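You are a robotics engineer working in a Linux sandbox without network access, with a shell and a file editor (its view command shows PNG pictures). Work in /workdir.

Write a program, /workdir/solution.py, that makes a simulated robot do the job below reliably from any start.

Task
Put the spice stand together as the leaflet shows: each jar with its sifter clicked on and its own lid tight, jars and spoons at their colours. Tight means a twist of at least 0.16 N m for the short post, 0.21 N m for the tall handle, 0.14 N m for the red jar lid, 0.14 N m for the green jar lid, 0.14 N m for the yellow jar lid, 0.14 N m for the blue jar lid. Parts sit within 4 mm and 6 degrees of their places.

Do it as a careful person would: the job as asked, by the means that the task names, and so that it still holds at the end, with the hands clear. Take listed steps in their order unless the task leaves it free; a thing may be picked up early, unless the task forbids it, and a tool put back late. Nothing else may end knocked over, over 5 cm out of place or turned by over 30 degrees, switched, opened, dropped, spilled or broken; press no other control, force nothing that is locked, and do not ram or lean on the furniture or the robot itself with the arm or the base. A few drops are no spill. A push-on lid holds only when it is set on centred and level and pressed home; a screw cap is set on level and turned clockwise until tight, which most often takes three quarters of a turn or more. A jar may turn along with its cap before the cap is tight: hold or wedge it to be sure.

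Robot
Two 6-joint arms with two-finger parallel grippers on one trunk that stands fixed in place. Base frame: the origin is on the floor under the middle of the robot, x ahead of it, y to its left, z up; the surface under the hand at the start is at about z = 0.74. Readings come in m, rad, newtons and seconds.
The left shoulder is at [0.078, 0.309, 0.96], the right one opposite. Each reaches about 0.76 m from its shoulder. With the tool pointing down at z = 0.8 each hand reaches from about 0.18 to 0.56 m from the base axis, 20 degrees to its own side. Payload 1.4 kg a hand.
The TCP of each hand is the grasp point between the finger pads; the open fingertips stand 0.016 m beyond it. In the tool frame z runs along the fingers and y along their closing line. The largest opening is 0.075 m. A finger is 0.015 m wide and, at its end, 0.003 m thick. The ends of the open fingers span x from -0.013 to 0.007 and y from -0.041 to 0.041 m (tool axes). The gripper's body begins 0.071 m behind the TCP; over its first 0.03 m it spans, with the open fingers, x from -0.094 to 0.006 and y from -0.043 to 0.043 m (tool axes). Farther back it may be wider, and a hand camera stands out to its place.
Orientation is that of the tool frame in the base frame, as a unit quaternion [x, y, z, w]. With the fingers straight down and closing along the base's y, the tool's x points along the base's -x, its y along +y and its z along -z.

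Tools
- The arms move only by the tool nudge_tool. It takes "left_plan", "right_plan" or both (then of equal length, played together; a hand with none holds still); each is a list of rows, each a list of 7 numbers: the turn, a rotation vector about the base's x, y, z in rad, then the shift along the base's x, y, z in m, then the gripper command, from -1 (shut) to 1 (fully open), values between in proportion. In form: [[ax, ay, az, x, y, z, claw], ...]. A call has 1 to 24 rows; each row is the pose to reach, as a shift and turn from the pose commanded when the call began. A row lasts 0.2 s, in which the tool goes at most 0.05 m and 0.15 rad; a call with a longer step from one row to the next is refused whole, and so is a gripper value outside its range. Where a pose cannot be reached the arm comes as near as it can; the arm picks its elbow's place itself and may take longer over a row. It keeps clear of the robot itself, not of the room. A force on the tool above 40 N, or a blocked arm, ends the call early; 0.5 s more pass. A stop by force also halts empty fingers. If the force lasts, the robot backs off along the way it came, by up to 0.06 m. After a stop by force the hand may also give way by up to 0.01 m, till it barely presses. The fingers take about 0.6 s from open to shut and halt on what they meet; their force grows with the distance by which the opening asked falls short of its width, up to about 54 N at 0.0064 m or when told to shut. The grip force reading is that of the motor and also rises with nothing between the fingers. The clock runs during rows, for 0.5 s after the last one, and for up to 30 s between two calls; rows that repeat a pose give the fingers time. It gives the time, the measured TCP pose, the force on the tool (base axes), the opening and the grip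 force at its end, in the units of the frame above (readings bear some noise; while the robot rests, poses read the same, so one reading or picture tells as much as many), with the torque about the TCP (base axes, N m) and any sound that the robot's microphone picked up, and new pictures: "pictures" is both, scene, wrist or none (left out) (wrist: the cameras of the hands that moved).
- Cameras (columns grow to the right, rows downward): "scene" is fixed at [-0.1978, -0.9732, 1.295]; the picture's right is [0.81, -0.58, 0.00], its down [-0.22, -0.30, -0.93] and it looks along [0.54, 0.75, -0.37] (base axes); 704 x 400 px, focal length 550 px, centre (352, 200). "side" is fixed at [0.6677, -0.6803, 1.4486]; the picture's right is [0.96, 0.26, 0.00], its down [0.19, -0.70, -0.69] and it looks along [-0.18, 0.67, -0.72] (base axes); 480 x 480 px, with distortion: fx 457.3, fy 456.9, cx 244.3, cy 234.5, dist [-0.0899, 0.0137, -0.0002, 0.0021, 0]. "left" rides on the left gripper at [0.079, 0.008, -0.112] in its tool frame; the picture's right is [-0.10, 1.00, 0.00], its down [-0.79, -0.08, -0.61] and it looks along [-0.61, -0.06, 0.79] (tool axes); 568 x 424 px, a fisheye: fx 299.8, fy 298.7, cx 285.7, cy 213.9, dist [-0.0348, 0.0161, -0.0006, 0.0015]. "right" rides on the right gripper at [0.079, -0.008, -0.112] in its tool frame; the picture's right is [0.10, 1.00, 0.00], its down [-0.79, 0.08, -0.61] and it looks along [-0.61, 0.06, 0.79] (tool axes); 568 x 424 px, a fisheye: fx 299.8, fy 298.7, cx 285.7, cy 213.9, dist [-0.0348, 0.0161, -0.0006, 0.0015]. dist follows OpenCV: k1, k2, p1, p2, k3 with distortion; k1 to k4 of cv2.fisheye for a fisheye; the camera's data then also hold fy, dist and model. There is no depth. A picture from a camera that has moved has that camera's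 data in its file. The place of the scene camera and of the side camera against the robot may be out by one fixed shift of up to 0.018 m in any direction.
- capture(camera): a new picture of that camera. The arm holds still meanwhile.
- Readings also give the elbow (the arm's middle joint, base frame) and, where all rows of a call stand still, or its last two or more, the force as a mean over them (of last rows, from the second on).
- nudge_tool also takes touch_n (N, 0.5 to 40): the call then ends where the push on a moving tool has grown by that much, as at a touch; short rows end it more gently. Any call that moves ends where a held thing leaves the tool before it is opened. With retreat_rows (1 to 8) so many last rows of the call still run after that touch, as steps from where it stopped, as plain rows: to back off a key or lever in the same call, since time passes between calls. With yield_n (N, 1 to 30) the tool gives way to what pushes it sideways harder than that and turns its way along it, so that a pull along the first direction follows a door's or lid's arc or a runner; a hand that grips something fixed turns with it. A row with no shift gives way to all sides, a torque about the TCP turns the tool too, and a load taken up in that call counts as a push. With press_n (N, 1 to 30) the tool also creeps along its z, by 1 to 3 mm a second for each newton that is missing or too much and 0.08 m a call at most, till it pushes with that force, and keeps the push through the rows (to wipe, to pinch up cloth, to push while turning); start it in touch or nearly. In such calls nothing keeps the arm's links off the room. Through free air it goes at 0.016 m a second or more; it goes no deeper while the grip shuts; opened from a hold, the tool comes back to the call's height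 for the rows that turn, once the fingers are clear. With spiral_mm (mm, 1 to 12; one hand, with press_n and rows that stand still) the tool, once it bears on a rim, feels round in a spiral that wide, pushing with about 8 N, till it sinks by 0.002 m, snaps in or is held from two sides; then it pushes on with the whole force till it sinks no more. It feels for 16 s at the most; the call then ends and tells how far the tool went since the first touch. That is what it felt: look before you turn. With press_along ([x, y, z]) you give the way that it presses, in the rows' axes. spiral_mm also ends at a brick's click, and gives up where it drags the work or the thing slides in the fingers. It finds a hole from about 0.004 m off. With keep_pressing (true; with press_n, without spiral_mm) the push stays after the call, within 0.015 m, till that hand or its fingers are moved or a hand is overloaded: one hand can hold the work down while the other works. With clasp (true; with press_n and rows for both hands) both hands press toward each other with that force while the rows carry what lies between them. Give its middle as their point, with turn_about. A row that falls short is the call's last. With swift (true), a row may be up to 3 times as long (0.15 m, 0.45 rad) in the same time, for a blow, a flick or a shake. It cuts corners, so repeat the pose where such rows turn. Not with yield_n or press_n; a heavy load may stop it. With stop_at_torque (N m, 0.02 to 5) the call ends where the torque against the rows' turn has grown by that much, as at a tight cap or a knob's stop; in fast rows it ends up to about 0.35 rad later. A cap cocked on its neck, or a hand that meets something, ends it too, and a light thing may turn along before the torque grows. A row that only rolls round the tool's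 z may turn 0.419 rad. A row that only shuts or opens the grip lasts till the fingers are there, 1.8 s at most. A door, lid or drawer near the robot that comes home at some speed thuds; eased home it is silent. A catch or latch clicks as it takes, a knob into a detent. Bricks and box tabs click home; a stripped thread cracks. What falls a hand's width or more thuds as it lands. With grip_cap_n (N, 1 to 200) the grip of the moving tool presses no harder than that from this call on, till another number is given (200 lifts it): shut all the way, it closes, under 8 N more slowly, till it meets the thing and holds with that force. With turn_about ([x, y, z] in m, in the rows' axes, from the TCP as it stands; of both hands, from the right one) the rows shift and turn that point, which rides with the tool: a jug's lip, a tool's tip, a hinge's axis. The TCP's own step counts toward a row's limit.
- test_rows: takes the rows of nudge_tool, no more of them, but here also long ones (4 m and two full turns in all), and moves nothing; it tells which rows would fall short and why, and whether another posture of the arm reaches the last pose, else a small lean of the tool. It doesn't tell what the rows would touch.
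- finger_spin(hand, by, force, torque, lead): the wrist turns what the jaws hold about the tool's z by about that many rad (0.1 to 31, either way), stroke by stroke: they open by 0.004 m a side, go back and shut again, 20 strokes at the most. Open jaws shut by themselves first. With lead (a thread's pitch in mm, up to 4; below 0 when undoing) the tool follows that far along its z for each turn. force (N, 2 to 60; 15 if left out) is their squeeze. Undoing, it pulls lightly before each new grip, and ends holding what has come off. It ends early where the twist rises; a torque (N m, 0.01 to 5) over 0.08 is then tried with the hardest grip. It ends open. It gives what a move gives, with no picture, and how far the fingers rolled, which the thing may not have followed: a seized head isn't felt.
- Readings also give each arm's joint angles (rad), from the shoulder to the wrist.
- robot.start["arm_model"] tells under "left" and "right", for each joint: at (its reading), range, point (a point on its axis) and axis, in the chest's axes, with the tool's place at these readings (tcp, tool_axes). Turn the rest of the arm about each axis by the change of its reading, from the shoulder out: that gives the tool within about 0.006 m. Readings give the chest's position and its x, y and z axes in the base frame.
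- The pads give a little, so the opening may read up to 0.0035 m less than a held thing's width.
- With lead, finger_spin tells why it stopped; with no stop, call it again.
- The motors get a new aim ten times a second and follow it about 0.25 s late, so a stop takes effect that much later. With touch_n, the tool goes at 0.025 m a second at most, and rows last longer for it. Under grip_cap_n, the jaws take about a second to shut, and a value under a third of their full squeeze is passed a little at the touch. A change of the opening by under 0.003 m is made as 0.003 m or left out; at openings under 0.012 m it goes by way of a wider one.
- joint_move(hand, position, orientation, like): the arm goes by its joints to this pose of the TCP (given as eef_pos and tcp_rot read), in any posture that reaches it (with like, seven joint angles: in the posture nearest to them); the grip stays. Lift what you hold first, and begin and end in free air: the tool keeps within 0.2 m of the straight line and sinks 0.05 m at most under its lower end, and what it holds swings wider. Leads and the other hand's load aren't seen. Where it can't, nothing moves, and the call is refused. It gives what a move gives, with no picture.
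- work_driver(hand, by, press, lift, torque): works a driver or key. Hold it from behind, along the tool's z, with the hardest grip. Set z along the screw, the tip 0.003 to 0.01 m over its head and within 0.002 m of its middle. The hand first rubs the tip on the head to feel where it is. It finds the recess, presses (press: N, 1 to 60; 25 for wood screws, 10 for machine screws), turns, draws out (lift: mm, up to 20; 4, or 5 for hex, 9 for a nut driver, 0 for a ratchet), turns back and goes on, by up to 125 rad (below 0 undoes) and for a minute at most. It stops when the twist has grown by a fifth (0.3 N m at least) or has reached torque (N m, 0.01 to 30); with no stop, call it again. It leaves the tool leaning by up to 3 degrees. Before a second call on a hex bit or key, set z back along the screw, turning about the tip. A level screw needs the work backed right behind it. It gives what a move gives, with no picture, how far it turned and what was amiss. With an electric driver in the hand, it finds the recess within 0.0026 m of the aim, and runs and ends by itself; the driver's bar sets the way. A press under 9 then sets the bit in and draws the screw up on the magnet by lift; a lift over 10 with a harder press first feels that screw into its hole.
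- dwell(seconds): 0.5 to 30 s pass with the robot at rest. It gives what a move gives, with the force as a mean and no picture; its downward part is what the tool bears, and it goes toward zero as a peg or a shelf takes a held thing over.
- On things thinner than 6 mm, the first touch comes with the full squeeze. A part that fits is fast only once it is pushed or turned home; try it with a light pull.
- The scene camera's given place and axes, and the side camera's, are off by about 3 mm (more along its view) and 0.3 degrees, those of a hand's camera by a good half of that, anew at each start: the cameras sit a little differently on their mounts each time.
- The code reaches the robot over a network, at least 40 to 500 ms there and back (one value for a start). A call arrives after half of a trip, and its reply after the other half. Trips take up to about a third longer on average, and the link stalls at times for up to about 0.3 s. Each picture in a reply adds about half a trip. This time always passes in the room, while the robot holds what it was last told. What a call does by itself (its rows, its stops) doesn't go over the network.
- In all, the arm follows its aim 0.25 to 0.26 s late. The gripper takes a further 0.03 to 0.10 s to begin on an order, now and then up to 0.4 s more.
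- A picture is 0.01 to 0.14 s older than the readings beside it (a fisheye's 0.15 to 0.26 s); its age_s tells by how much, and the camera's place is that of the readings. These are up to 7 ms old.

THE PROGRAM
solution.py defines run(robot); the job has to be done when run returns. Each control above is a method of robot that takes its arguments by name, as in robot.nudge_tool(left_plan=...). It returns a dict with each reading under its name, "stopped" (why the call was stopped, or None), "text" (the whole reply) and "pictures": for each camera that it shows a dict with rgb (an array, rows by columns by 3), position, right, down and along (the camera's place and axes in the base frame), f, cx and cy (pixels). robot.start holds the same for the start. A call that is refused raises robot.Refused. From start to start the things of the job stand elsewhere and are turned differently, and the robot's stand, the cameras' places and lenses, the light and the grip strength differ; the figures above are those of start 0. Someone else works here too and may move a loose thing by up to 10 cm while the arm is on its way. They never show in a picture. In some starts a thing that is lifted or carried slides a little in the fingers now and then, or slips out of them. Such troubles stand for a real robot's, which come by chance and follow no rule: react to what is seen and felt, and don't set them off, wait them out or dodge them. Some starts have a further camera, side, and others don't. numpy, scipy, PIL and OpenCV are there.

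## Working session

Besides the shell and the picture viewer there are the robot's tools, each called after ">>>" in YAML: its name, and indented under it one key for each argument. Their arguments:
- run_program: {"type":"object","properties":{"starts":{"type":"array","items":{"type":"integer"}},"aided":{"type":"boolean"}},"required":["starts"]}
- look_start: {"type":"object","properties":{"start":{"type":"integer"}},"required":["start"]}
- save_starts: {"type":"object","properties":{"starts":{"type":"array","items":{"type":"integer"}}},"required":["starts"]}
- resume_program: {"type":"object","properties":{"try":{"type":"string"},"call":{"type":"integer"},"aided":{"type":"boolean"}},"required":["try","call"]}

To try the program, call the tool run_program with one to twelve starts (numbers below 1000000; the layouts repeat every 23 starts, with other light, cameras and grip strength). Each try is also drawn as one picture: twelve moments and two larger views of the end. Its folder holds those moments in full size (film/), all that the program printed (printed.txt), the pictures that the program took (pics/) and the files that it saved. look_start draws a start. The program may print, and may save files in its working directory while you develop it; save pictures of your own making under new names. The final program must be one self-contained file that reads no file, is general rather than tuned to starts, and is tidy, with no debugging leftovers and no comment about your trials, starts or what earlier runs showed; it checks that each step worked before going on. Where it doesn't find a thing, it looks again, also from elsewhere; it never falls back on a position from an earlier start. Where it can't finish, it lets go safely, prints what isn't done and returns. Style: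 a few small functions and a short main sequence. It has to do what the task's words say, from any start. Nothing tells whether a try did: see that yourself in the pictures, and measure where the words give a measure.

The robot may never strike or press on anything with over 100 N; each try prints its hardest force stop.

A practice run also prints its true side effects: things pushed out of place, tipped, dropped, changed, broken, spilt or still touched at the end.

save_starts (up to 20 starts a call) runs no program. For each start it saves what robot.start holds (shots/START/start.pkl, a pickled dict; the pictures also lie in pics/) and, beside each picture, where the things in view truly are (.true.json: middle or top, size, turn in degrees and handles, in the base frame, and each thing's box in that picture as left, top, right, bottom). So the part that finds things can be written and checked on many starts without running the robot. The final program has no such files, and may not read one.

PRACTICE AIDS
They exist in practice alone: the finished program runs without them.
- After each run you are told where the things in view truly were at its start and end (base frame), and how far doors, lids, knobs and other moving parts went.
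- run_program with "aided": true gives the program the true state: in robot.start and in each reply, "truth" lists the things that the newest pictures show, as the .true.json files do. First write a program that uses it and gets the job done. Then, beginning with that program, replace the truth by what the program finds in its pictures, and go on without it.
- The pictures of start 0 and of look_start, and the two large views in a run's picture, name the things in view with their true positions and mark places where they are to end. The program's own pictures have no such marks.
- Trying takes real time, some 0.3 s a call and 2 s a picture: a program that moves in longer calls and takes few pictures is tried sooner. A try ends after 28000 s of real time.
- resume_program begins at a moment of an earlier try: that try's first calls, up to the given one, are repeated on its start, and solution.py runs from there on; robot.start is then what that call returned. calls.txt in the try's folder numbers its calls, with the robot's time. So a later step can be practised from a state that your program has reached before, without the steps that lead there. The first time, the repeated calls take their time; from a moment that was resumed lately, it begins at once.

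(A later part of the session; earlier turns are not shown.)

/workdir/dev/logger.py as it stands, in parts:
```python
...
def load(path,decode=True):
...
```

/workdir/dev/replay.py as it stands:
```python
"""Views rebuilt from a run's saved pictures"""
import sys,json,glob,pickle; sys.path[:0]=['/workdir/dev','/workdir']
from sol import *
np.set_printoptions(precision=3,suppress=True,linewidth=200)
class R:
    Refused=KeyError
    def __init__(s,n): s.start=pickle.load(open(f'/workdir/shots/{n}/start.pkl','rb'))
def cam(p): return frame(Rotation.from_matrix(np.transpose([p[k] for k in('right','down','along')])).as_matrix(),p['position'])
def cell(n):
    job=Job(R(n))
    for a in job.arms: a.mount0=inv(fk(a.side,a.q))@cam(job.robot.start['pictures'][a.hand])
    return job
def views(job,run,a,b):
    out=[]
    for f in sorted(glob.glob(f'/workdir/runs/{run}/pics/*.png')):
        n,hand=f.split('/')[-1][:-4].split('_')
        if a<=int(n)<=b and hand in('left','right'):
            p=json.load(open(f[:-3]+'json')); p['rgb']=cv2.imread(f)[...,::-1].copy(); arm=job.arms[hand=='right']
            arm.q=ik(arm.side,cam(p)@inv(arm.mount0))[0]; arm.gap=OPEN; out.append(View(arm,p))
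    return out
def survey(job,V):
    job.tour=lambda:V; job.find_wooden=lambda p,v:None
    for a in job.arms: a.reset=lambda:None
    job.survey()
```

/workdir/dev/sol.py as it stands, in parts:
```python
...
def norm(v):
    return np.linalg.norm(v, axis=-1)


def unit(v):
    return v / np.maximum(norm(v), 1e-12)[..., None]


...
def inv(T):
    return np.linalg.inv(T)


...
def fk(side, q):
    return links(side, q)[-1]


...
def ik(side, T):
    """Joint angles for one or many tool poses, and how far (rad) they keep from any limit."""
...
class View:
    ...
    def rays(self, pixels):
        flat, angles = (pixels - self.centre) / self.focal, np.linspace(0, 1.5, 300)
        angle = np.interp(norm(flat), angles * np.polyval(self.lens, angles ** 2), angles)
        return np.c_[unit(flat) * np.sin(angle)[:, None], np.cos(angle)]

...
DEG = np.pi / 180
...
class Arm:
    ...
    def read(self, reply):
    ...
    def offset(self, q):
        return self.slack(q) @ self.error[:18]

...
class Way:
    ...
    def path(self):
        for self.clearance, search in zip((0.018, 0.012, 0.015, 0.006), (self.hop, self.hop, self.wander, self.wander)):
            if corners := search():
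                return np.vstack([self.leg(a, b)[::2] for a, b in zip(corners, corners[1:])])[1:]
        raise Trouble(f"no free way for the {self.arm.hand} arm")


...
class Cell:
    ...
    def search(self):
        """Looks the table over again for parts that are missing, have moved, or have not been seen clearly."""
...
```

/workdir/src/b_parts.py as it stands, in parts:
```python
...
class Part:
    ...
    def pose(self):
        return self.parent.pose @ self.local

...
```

```bash
cd /workdir
cat > dev/t_pnp3.py <<'EOF'
"""joint deviations of all pictures with a nearly straight elbow, from epipolar misses against other pictures"""
import sys; sys.path[:0]=['/workdir/dev']
from replay import *
from scipy.optimize import least_squares
import os
cv2.setNumThreads(1)
for run in sys.argv[1:]:
  job=cell(4); old=pickle.load(open(glob.glob(f'/workdir/runs/{run}/ck_*s.pkl')[0],'rb'))[0]
  for a,b in zip(job.arms,old.arms): a.error=b.error.copy(); a.error[12:18]=0
  L=[]
  for f in glob.glob(f'/workdir/runs/{run}/pics/*.json'):
    n,hand=f.split('/')[-1][:-5].split('_')
    if hand in('left','right'):
        arm=job.arms[hand=='right']; L.append((int(n),hand,ik(arm.side,cam(json.load(open(f)))@inv(arm.mount0))[0]))
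  L.sort(key=lambda r:r[0]); sift=cv2.SIFT_create(1200,contrastThreshold=.02); C={}
  def feat(n):
    if n not in C:
        v=views(job,run,n,n)[0]; g=cv2.cvtColor(v.rgb,cv2.COLOR_RGB2GRAY); m=cv2.erode((cv2.blur(g,(7,7))>60).astype(np.uint8),np.ones((5,5))); k,d=sift.detectAndCompute(g,m); v.shades=v.edges=None; C[n]=(v,v.rays(np.array([s.pt for s in k])-.25),d)
    return C[n]
  for hand in('left','right'):
    far=sorted([r for r in L if r[1]==hand and r[2][2]<.75],key=lambda r:r[2][2])[:2]
    for n,_,q in far:
        refs=sorted([r for r in L if r[2][2]>.95 and r[0]>0 and r[1]==hand],key=lambda r:norm(r[2]-q))[:10]
        v,ra,da=feat(n); rows=[]
        for r in refs:
            w,rb,db=feat(r[0])
            rows+=[(*ra[a.queryIdx],*(w.pose[:3,:3]@rb[a.trainIdx]),*w.pose[:3,3]) for a,b in cv2.BFMatcher().knnMatch(da,db,2) if a.distance<.7*b.distance]
        rows=np.array(rows); side=v.arm.side; q0=v.q+v.arm.offset(v.q); M=inv(fk(side,q0))@v.pose
        def res(x,s=.04):
            T=fk(side,q0+x)@M; a=rows[:,:3]@T[:3,:3].T; b=rows[:,3:6]; line=unit(T[:3,3]-rows[:,6:])
            return np.r_[(np.cross(a,b)*line).sum(1)/np.hypot(norm(np.cross(line,a)),norm(np.cross(line,b)))*300,x/s]
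        best=min((least_squares(res,np.r_[j,0,0,0,0,0],loss='cauchy',f_scale=1.5,x_scale=.01) for j in(-.03,-.015,0,.015,.03)),key=lambda r:r.cost)
        js=np.arange(-3,3,.1); c=[np.log1p((res(np.r_[j*DEG,0,0,0,0,0])/1.5)**2).sum() for j in js]
        print(run,hand,n,'q3 %.2f'%q[2],len(rows),'j1 only %.1f'%js[np.argmin(c)],'all',np.degrees(best.x).round(1),'res %.2f/%.2f'%(np.median(abs(best.fun)),np.median(abs(res(np.r_[js[np.argmin(c)]*DEG,0,0,0,0,0])))),'cal',np.degrees(v.arm.error[:6]).round(1),flush=True)
EOF
(python3 dev/t_pnp3.py 055_start142 055_start96 055_start119 055_start94 > /tmp/a.txt 2>&1 &
python3 dev/t_pnp3.py 055_start134 055_start88 055_start126 055_start103 > /tmp/b.txt 2>&1; wait); cat /tmp/a.txt /tmp/b.txt
```

```text
055_start142 left 63 q3 0.63 1049 j1 only 0.0 all [-0.3  0.8 -2.6  1.9 -0.7  0.1] res 0.82/1.41 cal [-1.7 -0.3 -0.   0.5 -0.5 -3.2]
055_start142 left 729 q3 0.64 561 j1 only 0.0 all [-0.6 -0.2 -1.3  2.5 -1.8  0.1] res 0.93/0.93 cal [-1.7 -0.3 -0.   0.5 -0.5 -3.2]
055_start142 right 292 q3 0.48 673 j1 only 1.7 all [ 2.1  2.6 -7.   5.8  0.6 -0.2] res 0.62/1.81 cal [ 0.5 -1.1  0.  -2.3 -2.   0.6]
055_start142 right 56 q3 0.66 894 j1 only 0.9 all [ 0.8 -0.3  1.6 -1.6 -0.1  0.1] res 0.34/0.51 cal [ 0.5 -1.1  0.  -2.3 -2.   0.6]
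055_start96 left 555 q3 0.58 485 j1 only -0.4 all [-0.5  1.3 -2.   0.6 -0.5  0.1] res 0.47/0.72 cal [-1.7 -0.2  0.1  0.4 -0.5 -3.1]
055_start96 left 548 q3 0.62 462 j1 only 0.0 all [-0.3  1.3 -1.8 -0.2 -0.4 -0.2] res 0.41/0.61 cal [-1.7 -0.2  0.1  0.4 -0.5 -3.1]
055_start96 right 373 q3 0.52 443 j1 only 1.8 all [  2.2   4.2 -10.5   8.    0.5  -0.5] res 0.47/2.33 cal [ 0.7 -0.9 -0.7 -1.8 -2.   1. ]
055_start96 right 366 q3 0.58 806 j1 only 1.1 all [ 1.2 -3.   8.9 -7.7 -0.1  0.6] res 0.69/0.86 cal [ 0.7 -0.9 -0.7 -1.8 -2.   1. ]
055_start119 left 426 q3 0.58 751 j1 only 0.1 all [ 1.3  1.2 -2.6  2.9  1.4  2.4] res 0.75/1.76 cal [-1.5 -0.1 -0.   0.5 -0.6 -3.2]
055_start119 left 420 q3 0.61 722 j1 only 0.2 all [ 1.1  1.  -3.2  4.1  1.1  2.2] res 0.96/1.70 cal [-1.5 -0.1 -0.   0.5 -0.6 -3.2]
055_start119 right 297 q3 0.61 561 j1 only 1.5 all [ 2.2  0.4 -3.   4.3  1.6 -0. ] res 0.70/1.62 cal [ 0.4 -0.8  0.2 -2.5 -2.   0.8]
055_start119 right 372 q3 0.67 541 j1 only 1.0 all [-0.9 -4.2  9.6 -6.1 -1.3 -2.3] res 0.56/1.51 cal [ 0.4 -0.8  0.2 -2.5 -2.   0.8]
055_start94 right 187 q3 0.45 1266 j1 only 0.2 all [  0.6   7.1 -11.7   5.    0.7   0.8] res 0.63/2.67 cal [ 1.8 -1.7  1.  -4.4  1.1  3.3]
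055_start94 right 67 q3 0.54 1020 j1 only 0.4 all [ -0.2   9.8 -17.7   8.3  -1.   -0.5] res 0.49/5.71 cal [ 1.8 -1.7  1.  -4.4  1.1  3.3]
055_start134 left 1995 q3 0.53 945 j1 only 0.0 all [ 0.6 -3.4  7.8 -3.3  0.3  0.3] res 0.75/6.31 cal [-0.5  0.6 -0.1  3.6  1.4 -2.2]
055_start134 left 1347 q3 0.59 334 j1 only 0.7 all [ 0.9 -1.7  4.1 -1.8  0.1  0.4] res 0.96/2.88 cal [-0.5  0.6 -0.1  3.6  1.4 -2.2]
055_start134 right 1342 q3 0.56 960 j1 only -0.3 all [-0.2  0.8 -1.4  0.6 -0.2 -0. ] res 0.32/0.42 cal [ 1.3 -0.6  0.1  1.   0.6 -1.5]
055_start134 right 2000 q3 0.57 304 j1 only -0.1 all [-0.1 -0.  -0.5  0.6  0.   0.1] res 16.94/17.17 cal [ 1.3 -0.6  0.1  1.   0.6 -1.5]
055_start88 right 218 q3 0.65 719 j1 only 0.3 all [ 0.4 -0.1 -0.4  0.8  0.4  0.1] res 0.40/0.46 cal [ 1.4 -0.5 -0.1  1.   0.5 -1.4]
055_start126 left 484 q3 0.67 1151 j1 only -0.2 all [-0.2  0.9 -2.   1.   0.   0. ] res 0.46/0.49 cal [ 0.1 -0.   0.2 -0.7  0.   2.2]
055_start126 left 248 q3 0.73 1156 j1 only -0.3 all [-0.   0.8 -1.7  1.   0.5  0.1] res 0.37/0.43 cal [ 0.1 -0.   0.2 -0.7  0.   2.2]
055_start126 right 142 q3 0.66 529 j1 only 0.3 all [ 0.5  2.6 -4.3  1.8  0.1  0.5] res 0.67/0.76 cal [ 0.2 -0.1 -0.2  0.   1.1 -2.6]
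055_start126 right 73 q3 0.73 669 j1 only -0.1 all [  1.4   8.3 -22.8  17.1   3.2   2. ] res 0.49/0.42 cal [ 0.2 -0.1 -0.2  0.   1.1 -2.6]
055_start103 left 80 q3 0.69 699 j1 only 0.2 all [ 0.   0.5 -0.5  0.   0.2 -0.2] res 0.20/0.23 cal [ 0.3  0.2  0.1 -0.9  0.1  2.4]
055_start103 left 250 q3 0.73 264 j1 only -0.1 all [ 0.2  2.5 -3.6  1.   0.4  0.2] res 2.22/2.91 cal [ 0.3  0.2  0.1 -0.9  0.1  2.4]
055_start103 right 71 q3 0.71 554 j1 only -0.2 all [ 0.2  3.3 -8.5  6.4  0.9  0.3] res 0.39/0.38 cal [ 0.  -0.3 -0.1  0.1  1.1 -2.6]
```

```bash
cd /workdir && python3 - <<'EOF'
import glob,re
for f in sorted(glob.glob('runs/0[45]*/log.txt')):
    L=open(f).read().split('\n'); n=int(f.split('start')[1].split('/')[0])
    for i,l in enumerate(L):
        if 'PULL' in l:
            j=i+1
            while j<len(L) and not re.search('CARRY|MOVE|MOUNT',L[j]): j+=1
            B=L[i:j]; P=[k for k,b in enumerate(B) if ' push ' in b]
            if len(P)<2: continue
            name=re.search(r'CARRY . (.*) PULL',l)[1]
            after=[re.sub(r'\s+',' ',b.split(']',1)[1].split('deg')[0]).replace(name,'') for b in B[P[1]+1:] if name in b and ('look' in b or 'find' in b)][:2]
            sp=[b.split()[-1] for b in B if 'settle' in b][-1]
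            off=[re.search(r'off (\[.*?\])',B[k])[1].strip('[]').split()[2] for k in P[:2]]
            print(f[5:8],n,'L%d'%(n%23),l.split('CARRY')[1].replace('PULL','').replace('green',''),sp,'z',*off,*after)
EOF
```

```text
040 24 L1  l sifter  t45 p45 i43 -> up [0.64, -0.0] 0.23 z 0.9 -0.6  look  1.00 moved [12. -4.5 -0. ] 0.0
040 24 L1  l sifter  t35 p35 i34 -> up [0.6, 0.02] 0.25 z 1. -0.4  look  1.00 moved [ 3.5 -1.4 -0. ] 0.0
040 24 L1  l sifter  t35 p35 i34 -> up [0.57, 0.04] 0.30 z 1.4 -0.2  look  0.97 moved [ 2.7 -1.6 0. ] 0.0
040 25 L2  r  lid  t56 p55 i52 -> up [0.71, -0.23] 0.27 z 4. -4.3  look  1.00 moved [ 2.4 -0.5 -0. ] 0.0
040 34 L11  l  lid  t-56 p55 i45 -> up [0.69, 0.08] 0.19 z 3.5 -0.3  look  1.00 moved [ 3.6 -0.2 -0. ] 0.0
040 38 L15  l sifter  t35 p35 i34 -> up [0.63, 0.09] 0.29 z 1.1 -0.5  look  0.97 moved [ 4.7 -1.4 -0. ] 0.0
040 43 L20  l post  t-151 p62 i62 -> lying [0.69, 0.12] 0.25 z 0.6 -9.9  look  -1.00 moved [-0. -0. -0.1] 0.0
040 43 L20  l post  t-150 p62 i50 -> lying [0.68, 0.11] 0.25 z -18.6 0.9  look  0.18 moved [-0. 0. -0.] 0.0  find  0.36 [0.769, 0.192] axis -10 16
041 88 L19  l  lid  t55 p55 i52 -> up [0.7, 0.01] 0.08 z 9.6 -23.1  look  0.05 moved [ 0. -0. 0.1] 0.0  find  0.56 [0.734, -0.006] up 16
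041 88 L19  l  lid  t-67 p67 i53 -> up [0.69, 0.01] 0.20 z -9.7 -9.6  look  0.16 moved [-0. -0.1 0.1] 0.0  find  0.87 [0.765, -0.006] up 16
041 88 L19  r  lid  t-67 p67 i67 -> up [0.72, -0.02] 0.12 z -0.4 0.4  look  1.00 moved [ 4.7 4.4 -0. ] 0.0
041 88 L19  r  lid  t55 p55 i55 -> up [0.68, -0.04] 0.23 z 1.6 -0.  look  0.93 moved [4.2 1.3 0. ] 0.0
041 89 L20  l sifter  t-35 p35 i0 -> up [0.58, 0.11] 0.32 z 2.9 0.2  look  1.00 moved [ 4.1 -1.3 -0.2] 0.0
046 103 L11  l  lid  t-63 p62 i50 -> up [0.69, 0.08] 0.27 z 2.7 -0.4  look  0.95 moved [ 6.3 -4.3 -0. ] 0.0
046 94 L2  r  lid  t55 p55 i52 -> up [0.72, -0.22] 0.27 z 5. -4.  look  0.97 moved [ 2.6 -1.1 -0.2] 0.0
046 96 L4  r  lid  t-67 p67 i53 -> up [0.71, -0.05] 0.12 z 3.1 -18.3  look  0.18 moved [ 0. -0. 0.] 0.0  find  0.87 [0.761, -0.04] up 16
046 96 L4  r  lid  t-67 p67 i53 -> up [0.71, -0.06] 0.15 z 2.4 0.1  look  1.00 moved [6.5 2.8 0. ] 0.0
046 96 L4  r  lid  t45 p45 i43 -> up [0.67, -0.07] 0.23 z 2.2 0.2  look  0.97 moved [ 4.7 -2. -0. ] 0.0
049 126 L11  l  lid  t-62 p62 i50 -> up [0.69, 0.08] 0.27 z 3.3 -17.1  look  0.08 moved [-0. 0. -0.] 0.0  find  0.91 [0.735, 0.066] up 16
049 126 L11  l  lid  t-55 p55 i45 -> up [0.69, 0.08] 0.20 z 3.5 -20.3  look  0.05 moved [ 0. -0. 0.1] 0.0  find  0.68 [0.72, 0.063] up 16
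049 126 L11  l  lid  t45 p45 i43 -> up [0.67, 0.08] 0.23 z -19.1 -0.4  look  0.00 moved [ 0. -0. -0.] 0.0  find  0.86 [0.739, 0.043] up 16
049 126 L11  l  lid  t-62 p62 i50 -> up [0.69, 0.06] 0.23 z 3.2 -0.9  look  1.00 moved [ 4.6 -2.7 0. ] 0.0
049 134 L19  l  lid  t55 p55 i52 -> up [0.7, 0.0] 0.08 z 9.6 -23.4  look  0.15 moved [-0. 0. 0.1] 0.0  find  0.67 [0.722, -0.024] up 16
049 134 L19  l  lid  t55 p55 i52 -> up [0.67, -0.01] 0.18 z -11.1 -7.5  look  0.00 moved [-0. 0. 0.] 0.0  find  0.87 [0.748, -0.03] up 16
049 134 L19  l  lid  t67 p67 i67 -> up [0.7, -0.01] 0.14 z 7.3 -7.1  look  -1.00 moved [-0. 0. 0.] 0.0
049 134 L19  l  lid  t55 p55 i52 -> up [0.67, 0.01] 0.24 z 1.2 -1.2  look  0.92 moved [10.9 0.3 0. ] 0.0
049 135 L20  l sifter  t-35 p35 i0 -> up [0.58, 0.11] 0.32 z 2.9 0.6  look  1.00 moved [ 4.6 -1.5 -0.2] 0.0
053 140 L2  r  lid  t56 p55 i52 -> up [0.72, -0.23] 0.27 z 4.7 -4.  look  1.00 moved [ 4.5 -1.1 -0.2] 0.0
053 142 L4  r  lid  t-67 p67 i53 -> up [0.71, -0.05] 0.11 z 0.1 -16.  look  0.10 moved [0. 0. 0.] 0.0  find  0.53 [0.761, -0.022] up 16
053 142 L4  r  lid  t-67 p67 i53 -> up [0.71, -0.04] 0.08 z -12.1 -4.2  look  0.20 moved [ 0. 0. -0.] 0.0  find  0.89 [0.794, -0.039] up 16
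053 149 L11  l  lid  t-62 p62 i50 -> up [0.69, 0.08] 0.27 z 3.2 -0.6  look  0.97 moved [ 5.2 -4.6 -0. ] 0.0
055 103 L11  l  lid  t-63 p62 i50 -> up [0.7, 0.08] 0.20 z 2.7 -1.5  look  0.97 moved [ 8.5 -3.4 0. ] 0.0
055 119 L4  r  lid  t-67 p67 i67 -> up [0.72, -0.05] 0.14 z -1.8 1.  look  1.00 moved [ 8.5 2.1 -0. ] 0.0
055 119 L4  r  lid  t55 p55 i52 -> up [0.68, -0.06] 0.23 z 2.4 -0.3  look  1.00 moved [ 8.5 3.5 -0. ] 0.0
055 126 L11  l  lid  t-62 p62 i50 -> up [0.7, 0.08] 0.20 z 2.4 -20.1  look  0.08 moved [-0. 0. -0.] 0.0  find  0.89 [0.74, 0.061] up 16
055 126 L11  l  lid  t-67 p67 i53 -> up [0.7, 0.08] 0.24 z 2.5 -0.3  look  0.88 moved [ 34.6 -11. 0. ] 0.0
055 126 L11  l  lid  t-62 p62 i50 -> up [0.69, 0.08] 0.23 z 2.9 -19.7  look  0.14 moved [ 0. -0. 0.] 0.0  find  0.89 [0.73, 0.063] up 16
055 126 L11  l  lid  t-62 p62 i50 -> up [0.69, 0.08] 0.24 z 3.2 -20.  look  0.14 moved [0. 0. 0.] 0.0  find  0.88 [0.727, 0.064] up 16
055 126 L11  l  lid  t-62 p62 i50 -> up [0.68, 0.08] 0.26 z 2.7 -19.8  look  0.19 moved [ 0. -0. -0.] 0.0  find  0.90 [0.723, 0.065] up 16
055 126 L11  l  lid  t-55 p55 i45 -> up [0.68, 0.08] 0.19 z 3. -8.7  look  0.05 moved [ 0. -0. 0.] 0.0
055 134 L19  r  lid  t-62 p62 i62 -> up [0.7, -0.03] 0.17 z 1.4 -0.8  look  1.00 moved [ 4.4 3.6 -0. ] 0.0
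055 134 L19  r  lid  t-55 p55 i45 -> up [0.66, -0.05] 0.21 z 3.7 0.1  look  0.90 moved [1.4 0.3 0. ] 0.0
055 142 L4  r  lid  t-67 p67 i67 -> up [0.72, -0.04] 0.10 z 0.5 -0.1  look  0.96 moved [ 5.3 -18.2 0. ] 0.0
055 142 L4  r  lid  t55 p55 i52 -> up [0.68, -0.07] 0.25 z 2. -2.3  look  0.11 moved [-0. -0. -0.1] 0.0  find  0.91 [0.73, -0.054] up 16
055 142 L4  r  lid  t55 p55 i52 -> up [0.69, -0.07] 0.22 z 2.8 -1.5  look  0.15 moved [-0. -0. -0.] 0.0  find  0.91 [0.731, -0.047] up 16
055 142 L4  r  lid  t55 p55 i52 -> up [0.69, -0.06] 0.21 z 4.1 -5.4  look  0.09 moved [ 0. 0. -0.] 0.0  find  0.91 [0.728, -0.048] up 16
055 142 L4  r  lid  t55 p55 i52 -> up [0.69, -0.06] 0.22 z 3.3 -18.2  look  0.05 moved [0. 0. 0.] 0.0  find  0.58 [0.703, -0.021] up 16
055 142 L4  r  lid  t55 p55 i52 -> up [0.66, -0.04] 0.27 z 2.1 -18.8  look  0.00 moved [ 0. -0. -0.] 0.0  find  0.41 [0.683, 0.013] up 16
055 88 L19  r  lid  t-62 p62 i62 -> up [0.7, -0.03] 0.17 z 1.1 0.1  look  1.00 moved [ 3.8 3.1 -0. ] 0.0
055 88 L19  r  lid  t-55 p55 i45 -> up [0.66, -0.05] 0.22 z 4.2 -0.4  look  0.90 moved [ 5.3 -0.6 -0. ] 0.0
055 94 L2  r  lid  t55 p55 i52 -> up [0.72, -0.22] 0.22 z 9.8 -9.3  look  0.88 moved [ 3.8 -2.5 -0.1] 0.0
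055 96 L4  r  lid  t67 p67 i67 -> up [0.72, -0.05] 0.11 z 4.1 -3.5  look  0.81 moved [ 3.6 -16. 0. ] 0.0
055 96 L4  r  lid  t55 p55 i52 -> up [0.68, -0.07] 0.25 z 3.4 -0.2  look  0.97 moved [ 4.7 2.2 -0.1] 0.0
```

```bash
cd /workdir && sed -n 110,164p src/c_vision.py; grep -n "FINGER\b" -A12 src/b_parts.py | sed -n 1,60p
```

```text
        rows = rows[shown]
        rows = rows[np.linspace(0, len(rows) - 1, min(most, len(rows))).astype(int)]
        self.rows, points = rows, apply(pose, rows[:, :3])
        self.pixels, self.shade = view.pixels(points), rows[:, 9].astype(int)
        moves = np.stack([view.pixels(points + 1e-5 * axis) - self.pixels for axis in pose[:3, :3].T], -1) * 1e5
        tangent, inward = (np.einsum("mij,mj->mi", moves, rows[:, k:k + 3]) for k in (3, 6))
        normal = unit(tangent[:, ::-1] * [1, -1])
        self.normal = normal * -np.sign((normal * inward).sum(1))[:, None]
        self.slope = np.concatenate([np.cross(rows[:, None, :3], moves), moves], -1)

    def __len__(self):
        return len(self.pixels)

    def match(self, steps, level):
        """For each small motion of the part and each point, the evidence of an edge with the right shade inside."""
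        def index(pixels):
            at = np.clip(pixels + 0.5, 0, self.view.size - 1).astype(int)
            return at[..., 1], at[..., 0]
        pixels = self.pixels + (steps @ self.slope.reshape(-1, 6).T).reshape(len(steps), -1, 2)
        nx, ny = self.normal.T
        edge = self.view.edges[level][index(pixels)]
        inside = self.view.shades[(*index(pixels - (3, 2.2)[level] * self.normal), self.shade)]
        along = edge[..., 0] * (nx * nx - ny * ny) + edge[..., 1] * (2 * nx * ny)
        return (along + 15) * inside / (142 * 255)

    def edges(self, reach=3.0):
        """How far out each edge truly lies (pixels), and which of them were found."""
        steps = np.arange(-reach - 1, reach + 1.1, 0.5)
        grid = (self.pixels[:, None] + self.normal[:, None] * steps[:, None]).astype(np.float32)
        cut = lab(np.clip(cv2.remap(self.view.rgb.astype(np.float32), grid, None, cv2.INTER_CUBIC), 0, 255))
        cut = cv2.GaussianBlur(cut, (7, 1), 1.2)
        rise = norm(cut[:, 2:] - cut[:, :-2])
        before, peak, after = rise[:, :-2], rise[:, 1:-1], rise[:, 2:]
        at = np.clip(grid[:, 2:-2] - 2.2 * self.normal[:, None] + 0.5, 0, self.view.size - 1).astype(int)
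        shade = self.view.shades[at[..., 1], at[..., 0], self.shade[:, None]]
        good = (peak >= before) & (peak >= after) & (peak > 1.0) & (shade > 10)
        best = (good * np.sqrt(peak * (shade + 30.0)) * np.exp(-(steps[2:-2] / reach) ** 2)).argmax(1)
        a, b, c, found = (x[np.arange(len(best)), best] for x in (before, peak, after, good))
        return steps[2:-2][best] + 0.25 * (a - c) / np.minimum(a - 2 * b + c, -1e-6), found


def best_step(outlines, spread, tries=500):
    """The small motion, among those that the covariance allows, that best lays the outlines on the edges."""
    values, vectors = np.linalg.eigh(spread)
    root = vectors * np.sqrt(np.maximum(values, 0))
    total = sum(map(len, outlines))
    swing = np.sqrt(sum(((o.slope @ root) ** 2).sum((0, 1)) for o in outlines) / total) + 1e-6
    random, best = np.random.default_rng(0), np.zeros((1, 6))
    for level, pixels, count, keep in ((0, 99, tries, 8), (0, 3, 150, 6), (1, 1.5, 150, 4), (1, 0.6, 100, 1)):
        if level or swing.max() > 2.5:
            noise = random.normal(size=(count, 6)) * np.minimum(pixels / swing, 1.3 if pixels == 99 else 0.7)
            best = np.vstack([best, best[np.arange(count) % len(best)] + noise])
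            score = sum(o.match(best @ root.T, level).sum(1) for o in outlines)
            best = best[np.argsort(0.006 * total * (best ** 2).sum(1) - score)[:keep]]
    return root @ best[0]
213:FINGER, EYE = finger_balls(), np.array([79, 0, -112]) * MM
214-BODY = np.array([(x, y, -78, 15) for x in (-6, -31, -57, -82) for y in (-31, 0, 31)]
215-                + [(-44, 0, z, 35) for z in (-108, -140)]) * MM
216-
217-
218-def hand_balls(side, gap):
219-    """Fingers, body and, last, the camera on its stick, as balls in the tool frame, for one or many openings."""
220-    camera = [(x, 8 * side, -122, 7) for x in (0, 14, 28, 42, 56, 70)] + [(87, 9 * side, -122, 19)]
221:    balls = np.vstack([FINGER, FINGER * [1, -1, 1, 1], BODY, np.array(camera) * MM])
222:    travel = np.repeat([0.5, -0.5, 0], [len(FINGER), len(FINGER), len(BODY) + len(camera)])
223-    return balls + np.multiply.outer(gap, np.outer(travel, [0, 1, 0, 0]))
224-
225-
226-def arm_balls(side, q, gap):
227-    """Centres and radii of hand, wrist and forearm, with a margin that grows away from the TCP."""
228-    chain, hand = links(side, q), hand_balls(side, gap)
229-    elbow, wrist, knuckle = (chain[k][..., :3, 3] for k in (2, 3, 4))
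230-    limb = np.stack([knuckle, wrist, 0.75 * wrist + 0.25 * elbow, (wrist + elbow) / 2], -2)
231-    motor, shut = apply(chain[4], np.outer([0.045, 0.08], X)), hand_balls(side, 0)
232-    radii = np.r_[shut[:, 3] + 0.03 * np.maximum(norm(shut[:, :3]) - 0.02, 0), np.full(4, 0.04), np.full(2, 0.037)]
233-    return np.concatenate([apply(chain[6], hand[..., :3]), limb, motor], -2), radii
```

```bash
cd /workdir && cp -r src src_055 && grep -n "18\]\|18:\|:18\|12, 18\|24 \*\|(24)\|54\|48)\|, 24)\|30 +" src/*.py | grep -v "^src/b_\|GRIPS\|SPINS" | cut -c1-170; cat dev/dry_all.sh; sed -n 1,60p dev/dry.py; cat dev/t_pull.py; grep -n "def finger_balls" -A14 src/b_parts.py
```

```text
src/c_vision.py:80:        self.pose = self.tool @ self.mount @ twist(self.arm.error[18:])
src/d_scene.py:69:            arm.slot = slice(6 + 24 * k, 30 + 24 * k)
src/d_scene.py:71:            part.slot = slice(54 + 6 * k, 60 + 6 * k)
src/d_scene.py:101:            S[:, thing.slot][:, :18] = screws(thing.side, thing.q) @ thing.slack(thing.q)
src/d_scene.py:161:        fade, local = arm.fade(view.q), arm.slot.start + np.arange(12, 18)
src/d_scene.py:164:        self.spread[local, local] += ARM_SPREAD[12:18] ** 2 * (1.1 - fade ** 2)
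src/d_scene.py:165:        arm.error[12:18] *= fade
src/d_scene.py:207:        scale = np.tile(ARM_SPREAD * (np.arange(24) // 6 != 2), 2)
src/d_scene.py:211:            for arm, error in zip(self.arms, (np.eye(48)[:, free] @ x * scale).reshape(2, 24)):
src/e_arm.py:32:        self.error, self.lean, self.seen_at = np.zeros(24), np.zeros(6), np.full(6, 9.0)
src/e_arm.py:57:        return self.slack(q) @ self.error[:18]
src/f_plan.py:14:    "sifter": ([(5, 18.5, 0)], (0, 10, 20, 30, 40, 48), (15.5, 13.5, 12), 25),
src/f_plan.py:15:    "lid": ([(12, 22.9, 0)], (0, 10, 20, 30, 40, 48), (14, 11, 8), 35),
src/f_plan.py:228:        scene, model.hull, yaws, costs = model.scene, self.hull, circle(24)[:6], []
#!/bin/bash
# dry runs of the given layouts on two processes
cd /workdir; export OMP_NUM_THREADS=1 OPENBLAS_NUM_THREADS=1
echo ${@:-$(seq 0 22)} | tr ' ' '\n' | xargs -P2 -n1 python3 dev/t_way.py 2>&1 | sort -n > /tmp/dry.txt
"""geometry of each planned pull: how the hand keeps from the pulled part itself"""
import sys; sys.path[:0]=['/workdir/dev','/workdir']
from t_dry import *
_p=Cell.pull
def pull(self,m):
    T=m.part.pose@m.tool; b=hand_balls(m.arm.side,0); d=(m.part.distance(apply(T,b[:,:3]))-b[:,3])*1e3
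    OUT.append('[step %.0f spare %.2f]'%(1e3*norm((m.goal-m.part.pose)[:3,3]),ik(m.arm.side,T)[1])); OUT.append('[r%.3f tip %.1f rest %.1f at z%.0f roll %.0f]'%(remoteness(m.part.middle),d[b[:,2]>.012].min(),d[b[:,2]<.012].min(),b[b[:,2]<.012][d[b[:,2]<.012].argmin(),2]*1e3,np.degrees(np.arctan2(T[2,1],-T[2,0]))))
    _p(self,m)
Cell.pull=pull
for s in sys.argv[1:]: dry(s)
203:def finger_balls():
204-    """One finger as balls (x, y, z, radius), its pad lying in the plane y = 0."""
205-    levels, width, thick = (-62, -52, -45, -35, -20, 0, 16), (102, 102, 78, 57, 39, 20, 6), (26, 26, 20, 16, 10, 6, 3)
206-    balls = []
207-    for z in (14.5, 11, 6.5, 1, -6, -14, -23, -33, -44, -58):
208-        r, far = np.interp(z, levels, thick) / 2, np.interp(z, levels, width)
209-        balls += [(x, r, z, r) for x in np.linspace(6 - r, r - far, 3 if z > 5 else 4 if z > -10 else 5)]
210-    return np.array(balls) * MM
211-
212-
213-FINGER, EYE = finger_balls(), np.array([79, 0, -112]) * MM
214-BODY = np.array([(x, y, -78, 15) for x in (-6, -31, -57, -82) for y in (-31, 0, 31)]
215-                + [(-44, 0, z, 35) for z in (-108, -140)]) * MM
216-
217-sed: can't read dev/dry.py: No such file or directory
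```

```bash
cd /workdir && cat dev/t_dry.py dev/t_way.py; sed -n 178,245p src/f_plan.py
```

```text
"""the whole job on a kinematic stand-in, without pictures. Arguments: layouts (truth scenes) or checkpoints"""
import sys,time,pickle; sys.path[:0]=['/workdir/dev','/workdir']
import sol
from t_plan import *
OUT=[]; rnd=np.random.default_rng(0)
sol.DRAG=np.zeros(6); sol.BACKLASH=np.full(6,1e-9); sol.print=lambda *a: OUT.append('!!'+str(a[0]).replace('the ',''))
def send(self,aims,openings=None,pictures='none',**o):
    aims=np.clip(aims,*LIMITS.T); self.q=self.aim=aims[-1]
    if openings: self.opening=openings[-1]
    if own_gap(self.side,*arm_balls(self.side,aims,self.opening)).min()<-.003: OUT.append('BODY')
Arm.send=send; Arm.reset=lambda s:None
_push=Arm.push
def push(self,poses,forces,*a,**k):
    _push(self,poses,forces,*a,**k); self.q=self.aim=np.clip(ik(self.side,poses[-1])[0]-self.offset(self.q),*LIMITS.T); self.snapped|=bool(np.min(forces)<-26); self.n=getattr(self,'n',0)+1
Arm.push=push; Arm.force=np.zeros(3); Arm.moment=lambda s,a:.5*(s.n>4)
def jaws(self,o,f=None): self.opening=o; self.gap=o or getattr(self,'w',0)
Arm.jaws=jaws
_reach=Cell.reach_for
def reach(self,arm,part,tool,width): arm.w=width; arm.n=0; _reach(self,arm,part,tool,width)
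Cell.reach_for=reach
def look(self,arm,part,unseen=0): self.fresh.add(part); return 1.
Cell.look=look
def search(self):
    self.stale=False; self.tour()
    for p in self.scene.all: p.evidence=1
Cell.search=search; Arm.picture=lambda s:None
_pick=Cell.pick
def pick(self,m):
    _pick(self,m); a=m.arm; a.load.local=twist(rnd.normal(size=6)*[.005,.025,.005,.0007,0,.0007])@a.load.local
Cell.pick=pick
Fitter.probe=lambda s,arm,over,sp: arm.glide(over(FITS[arm.load.kind].rest*Z)) or True
def sits(s,arm,part,h):
    if h==3*MM: part.local=part.seat.copy()
    return True
Fitter.sits=sits
def stands(s,part):
    part.local=part.seat@about(Z,np.angle(complex(*part.local[:2,0]))); return True
Fitter.stands=stands
_swivel=Planner.swivel
def swivel(self,part):
    s=_swivel(self,part); OUT.append('{%s%.0f of %.0f w%.0f t%.0f}'%(s.arm.hand[0],s.span/DEG,part.skew/DEG,s.width*1e3,np.arccos(min(1,-s.tool[2,2]))/DEG)); return s
Planner.swivel=swivel
def desc(m,last=False): return '%s:%s PULL p%.0f'%(m.arm.hand[0],m.part.name,np.degrees(np.arccos(-(m.part.pose@m.tool)[2,2]))) if m.grip is None else describe(m,last)+('%s'%m.goal[:2,3].round(2) if m.part.kind=='base' else '')
_carry=Cell.carry_out
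def carry(self,m): OUT.append(desc(m)); _carry(self,m)
Cell.carry_out=carry
_next=Job.next_move
def nxt(self,part):
    m,last=_next(self,part)
    if last and V and (m.part.pose@m.tool)[2,2]>-.75: OUT.append(desc(m,True))
    return m,last
Job.next_move=nxt
_stroke=Planner.stroke
def stroke(self,part,*a):
    s=_stroke(self,part,*a)
    if part.seated and not a: OUT.append('(%s%.0f/%.0f)'%(s.arm.hand[0],s.span/DEG,np.arccos(min(1,-s.tool[2,2]))/DEG))
    return s
Planner.stroke=stroke
V=False
def dry(s):
    global rnd; OUT.clear(); t0=time.time()
    if s.isdigit():
        rnd=np.random.default_rng(int(s)); job=truth_job(int(s)%23,(1,int(s)//23%2))
        for a in job.arms: a.error[:6]=rnd.normal(size=6)*ARM_SPREAD[:6]
    else:
        job=pickle.load(open(f'/workdir/runs/{s}.pkl','rb'))[0]; job.fresh=set()
    job.robot=type('R',(),{'Refused':ZeroDivisionError}); job.stale=False
    for a in job.arms: a.bias*=0
    for p in job.scene.all: p.evidence=1; p.shape=Shape(p.kind,p.colour); p.done|=p.lost and p.kind in('sifter','spoon')
    if not job.scene.post.seated: job.attempt(job.berth)
    for step in job.scene.steps:
        OUT.append("|")
        if not all(p.done for p in step) and not job.complete(step): break
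    job.attempt(job.park)
    out=[o for k,o in enumerate(OUT) if k==0 or o!=OUT[k-1]]
    print(s,*out,'MISSING' if (m:=[p.name for st in job.scene.steps for p in st if not p.done]) else '',*m,'%.0fs'%(time.time()-t0),flush=True)
if __name__=='__main__':
    for s in sys.argv[1:]: dry(s)
"""dry run that saves the state at each planning failure to /tmp/fail_LAYOUT_K.pkl"""
import sys; sys.path[:0]=['/workdir/dev','/workdir']
from t_dry import *
import t_dry,traceback
K=[0]; S=['']
def dump(kind,*obj):
    job=JOB[0]; rb=job.robot; job.robot=None; keep=[(a.robot,a.reply) for a in job.arms]
    for a in job.arms: a.robot=a.reply=None
    pickle.dump((job,*obj),open(f'/tmp/fail/{S[0]}_{K[0]}_{kind}.pkl','wb')); K[0]+=1
    job.robot=rb
    for a,(r,p) in zip(job.arms,keep): a.robot,a.reply=r,p
JOB=[None]; _att=Job.attempt
def att(self,*a): JOB[0]=self; return _att(self,*a)
Job.attempt=att
_way=Way.path
def way(self):
    try: return _way(self)
    except Trouble:
        if K[0]<4: dump('way',self.arm,self.ends[1],[f.name for f in traceback.extract_stack()][-7:-1])
        raise
Way.path=way
_wander=Way.wander
def wander(self):
    t=time.time(); c=_wander(self); OUT.append('~%s/%.1fs'%(c and len(c),time.time()-t)); return c
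Way.wander=wander
_nm=Job.next_move
def nm(self,part):
    try: return _nm(self,part)
    except Trouble:
        if self.planner.whim==0: dump('move',part)
        raise
Job.next_move=nm
_b=Planner.berth
def b(self):
    m=_b(self)
    if m is None and self.whim==0: dump('berth')
    return m
Planner.berth=b
_send=Arm.send
def send(self,aims,*a,**k):
    n=len(OUT); _send(self,aims,*a,**k)
    if len(OUT)>n: OUT[-1]='BODY(%s,%.0f)'%('>'.join(f.name for f in traceback.extract_stack()[-6:-1]),1e3*own_gap(self.side,*arm_balls(self.side,np.array(aims),self.opening)).min())
Arm.send=send
import os; os.makedirs('/tmp/fail',exist_ok=True)
for s in sys.argv[1:]: S[0]=s; K[0]=0; dry(s)
                     + (self.shortfall(arm, tools[ok], widths[ok]) / (3 * MM)) ** 2)
        return costs

    def holds(self, part, pose, rise=0.03, clearing=5, use=None, press=0):
        """The cost of each arm, grip and spin on a part at this pose."""
        ways = grips(part.kind, part.colour, use)
        own = ways.costs
        if part.spins(pose) and part.parent is not part.holder:
            own = np.broadcast_to(own.min(1, keepdims=True), own.shape)
        costs = np.full((2, *own.shape), np.inf)
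        grip, spin = np.nonzero(np.isfinite(own))
        for k, arm in enumerate(self.scene.arms):
            tools = pose @ ways.tools[grip, spin]
            costs[k, grip, spin] = self.rate(arm, part, tools, ways.widths[grip], rise, clearing, press)
        others = [other for other in self.scene.known if other is not part]
        skin = apply(pose, part.shape.skin)
        crowding = 1 - self.part_gaps(others, skin[None], np.zeros(len(skin))).min(initial=0.025) / 0.025
        return costs + own / 2 + crowding + self.whim * self.random.random((2, len(own), 1))

    def stroke(self, part, use=None, spans=range(2, 16)):
        """The hold that best works a seated part, and the clockwise angle by which it can turn it at a time."""
        ways = grips(part.kind, part.colour, use)
        costs = self.holds(part, part.pose, 0.005, np.inf, use, PRESSES[part.kind]) + 8 * (1 + ways.tools[..., 2, 2])
        costs[:, ways.widths < ways.widths.max()] = np.inf
        worst = np.maximum.accumulate([np.roll(costs, step, 2) for step in range(16)])
        total = np.array([worst[span] + 20 / max(span, 1) for span in spans])
        span, k, grip, spin = np.unravel_index(total.argmin(), total.shape)
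        arm = self.scene.arms[k]
        return Stroke(arm, ways.tools[grip, spin], ways.widths[grip], spans[span] * 15 * DEG, total.min())

    def swivel(self, part):
        """The hold that best turns a spoon outward in its socket, and the angle by which it can turn it."""
        tools, widths = pinches(part.colour)
        angles = np.linspace(0, part.skew, int(abs(part.skew) / (12 * DEG)) + 2)
        upright = shift(part.place[:3, 3]) @ about(Z, np.angle(complex(*part.pose[:2, 0])))
        poses = ((upright @ about(Z, angles))[:, None] @ tools).reshape(-1, 4, 4)
        costs = np.array([self.rate(arm, part, poses, np.tile(widths, len(angles)), 0.005, np.inf, 0, MM)
                          for arm in self.scene.arms]).reshape(2, len(angles), -1)
        left = np.abs(angles - part.skew)[:, None]
        total = np.maximum.accumulate(costs, 1) + 3 * (left > 0) + 2 * left
        total += 4 * (1 + tools[:, 2, 2]) + 4.5 * (widths > widths.min())
        total[:, 0] = np.inf
        total += self.whim * self.random.random((2, 1, len(tools)))
        k, step, grip = np.unravel_index(total.argmin(), total.shape)
        return Stroke(self.scene.arms[k], tools[grip], widths[grip], angles[step], total.min())

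    def facings(self):
        """The turns of the plate on its post that best let the hands work at all lids and sockets,
        even if it ends up turned a little more or less."""
        model = Planner(Scene(self.scene.arms))
        scene, model.hull, yaws, costs = model.scene, self.hull, circle(24)[:6], []
        scene.put(scene.base, self.scene.post.pose @ inv(scene.post.seat), self.scene.table, np.zeros(6))
        for yaw in yaws:
            scene.plate.seat = shift(POST_TOP * Z) @ about(Z, yaw)
            for part in sum(scene.steps[:-1], []):
                scene.put(part, part.place, part.holder, np.zeros(6))
            works = [model.stroke(lid).cost for lid in scene.lids]
            works += [2 * model.holds(spoon, spoon.place @ shift(FITS["spoon"].rest * Z), 0.06, np.inf).min()
                      for spoon in scene.spoons]
            costs.append(np.minimum(works, 50).sum())
        return yaws[np.argsort(costs + 0.25 * (np.roll(costs, 1) + np.roll(costs, -1))), None] + circle(4)

    def hemmed(self, part, pose):
        """Whether no hand could take a part from here once the stand is built."""
        stand = Part("stand")
        stand.parent, self.ghosts = self.scene.base, [stand]
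        cost = self.holds(part, pose).min()
        self.ghosts = []
```

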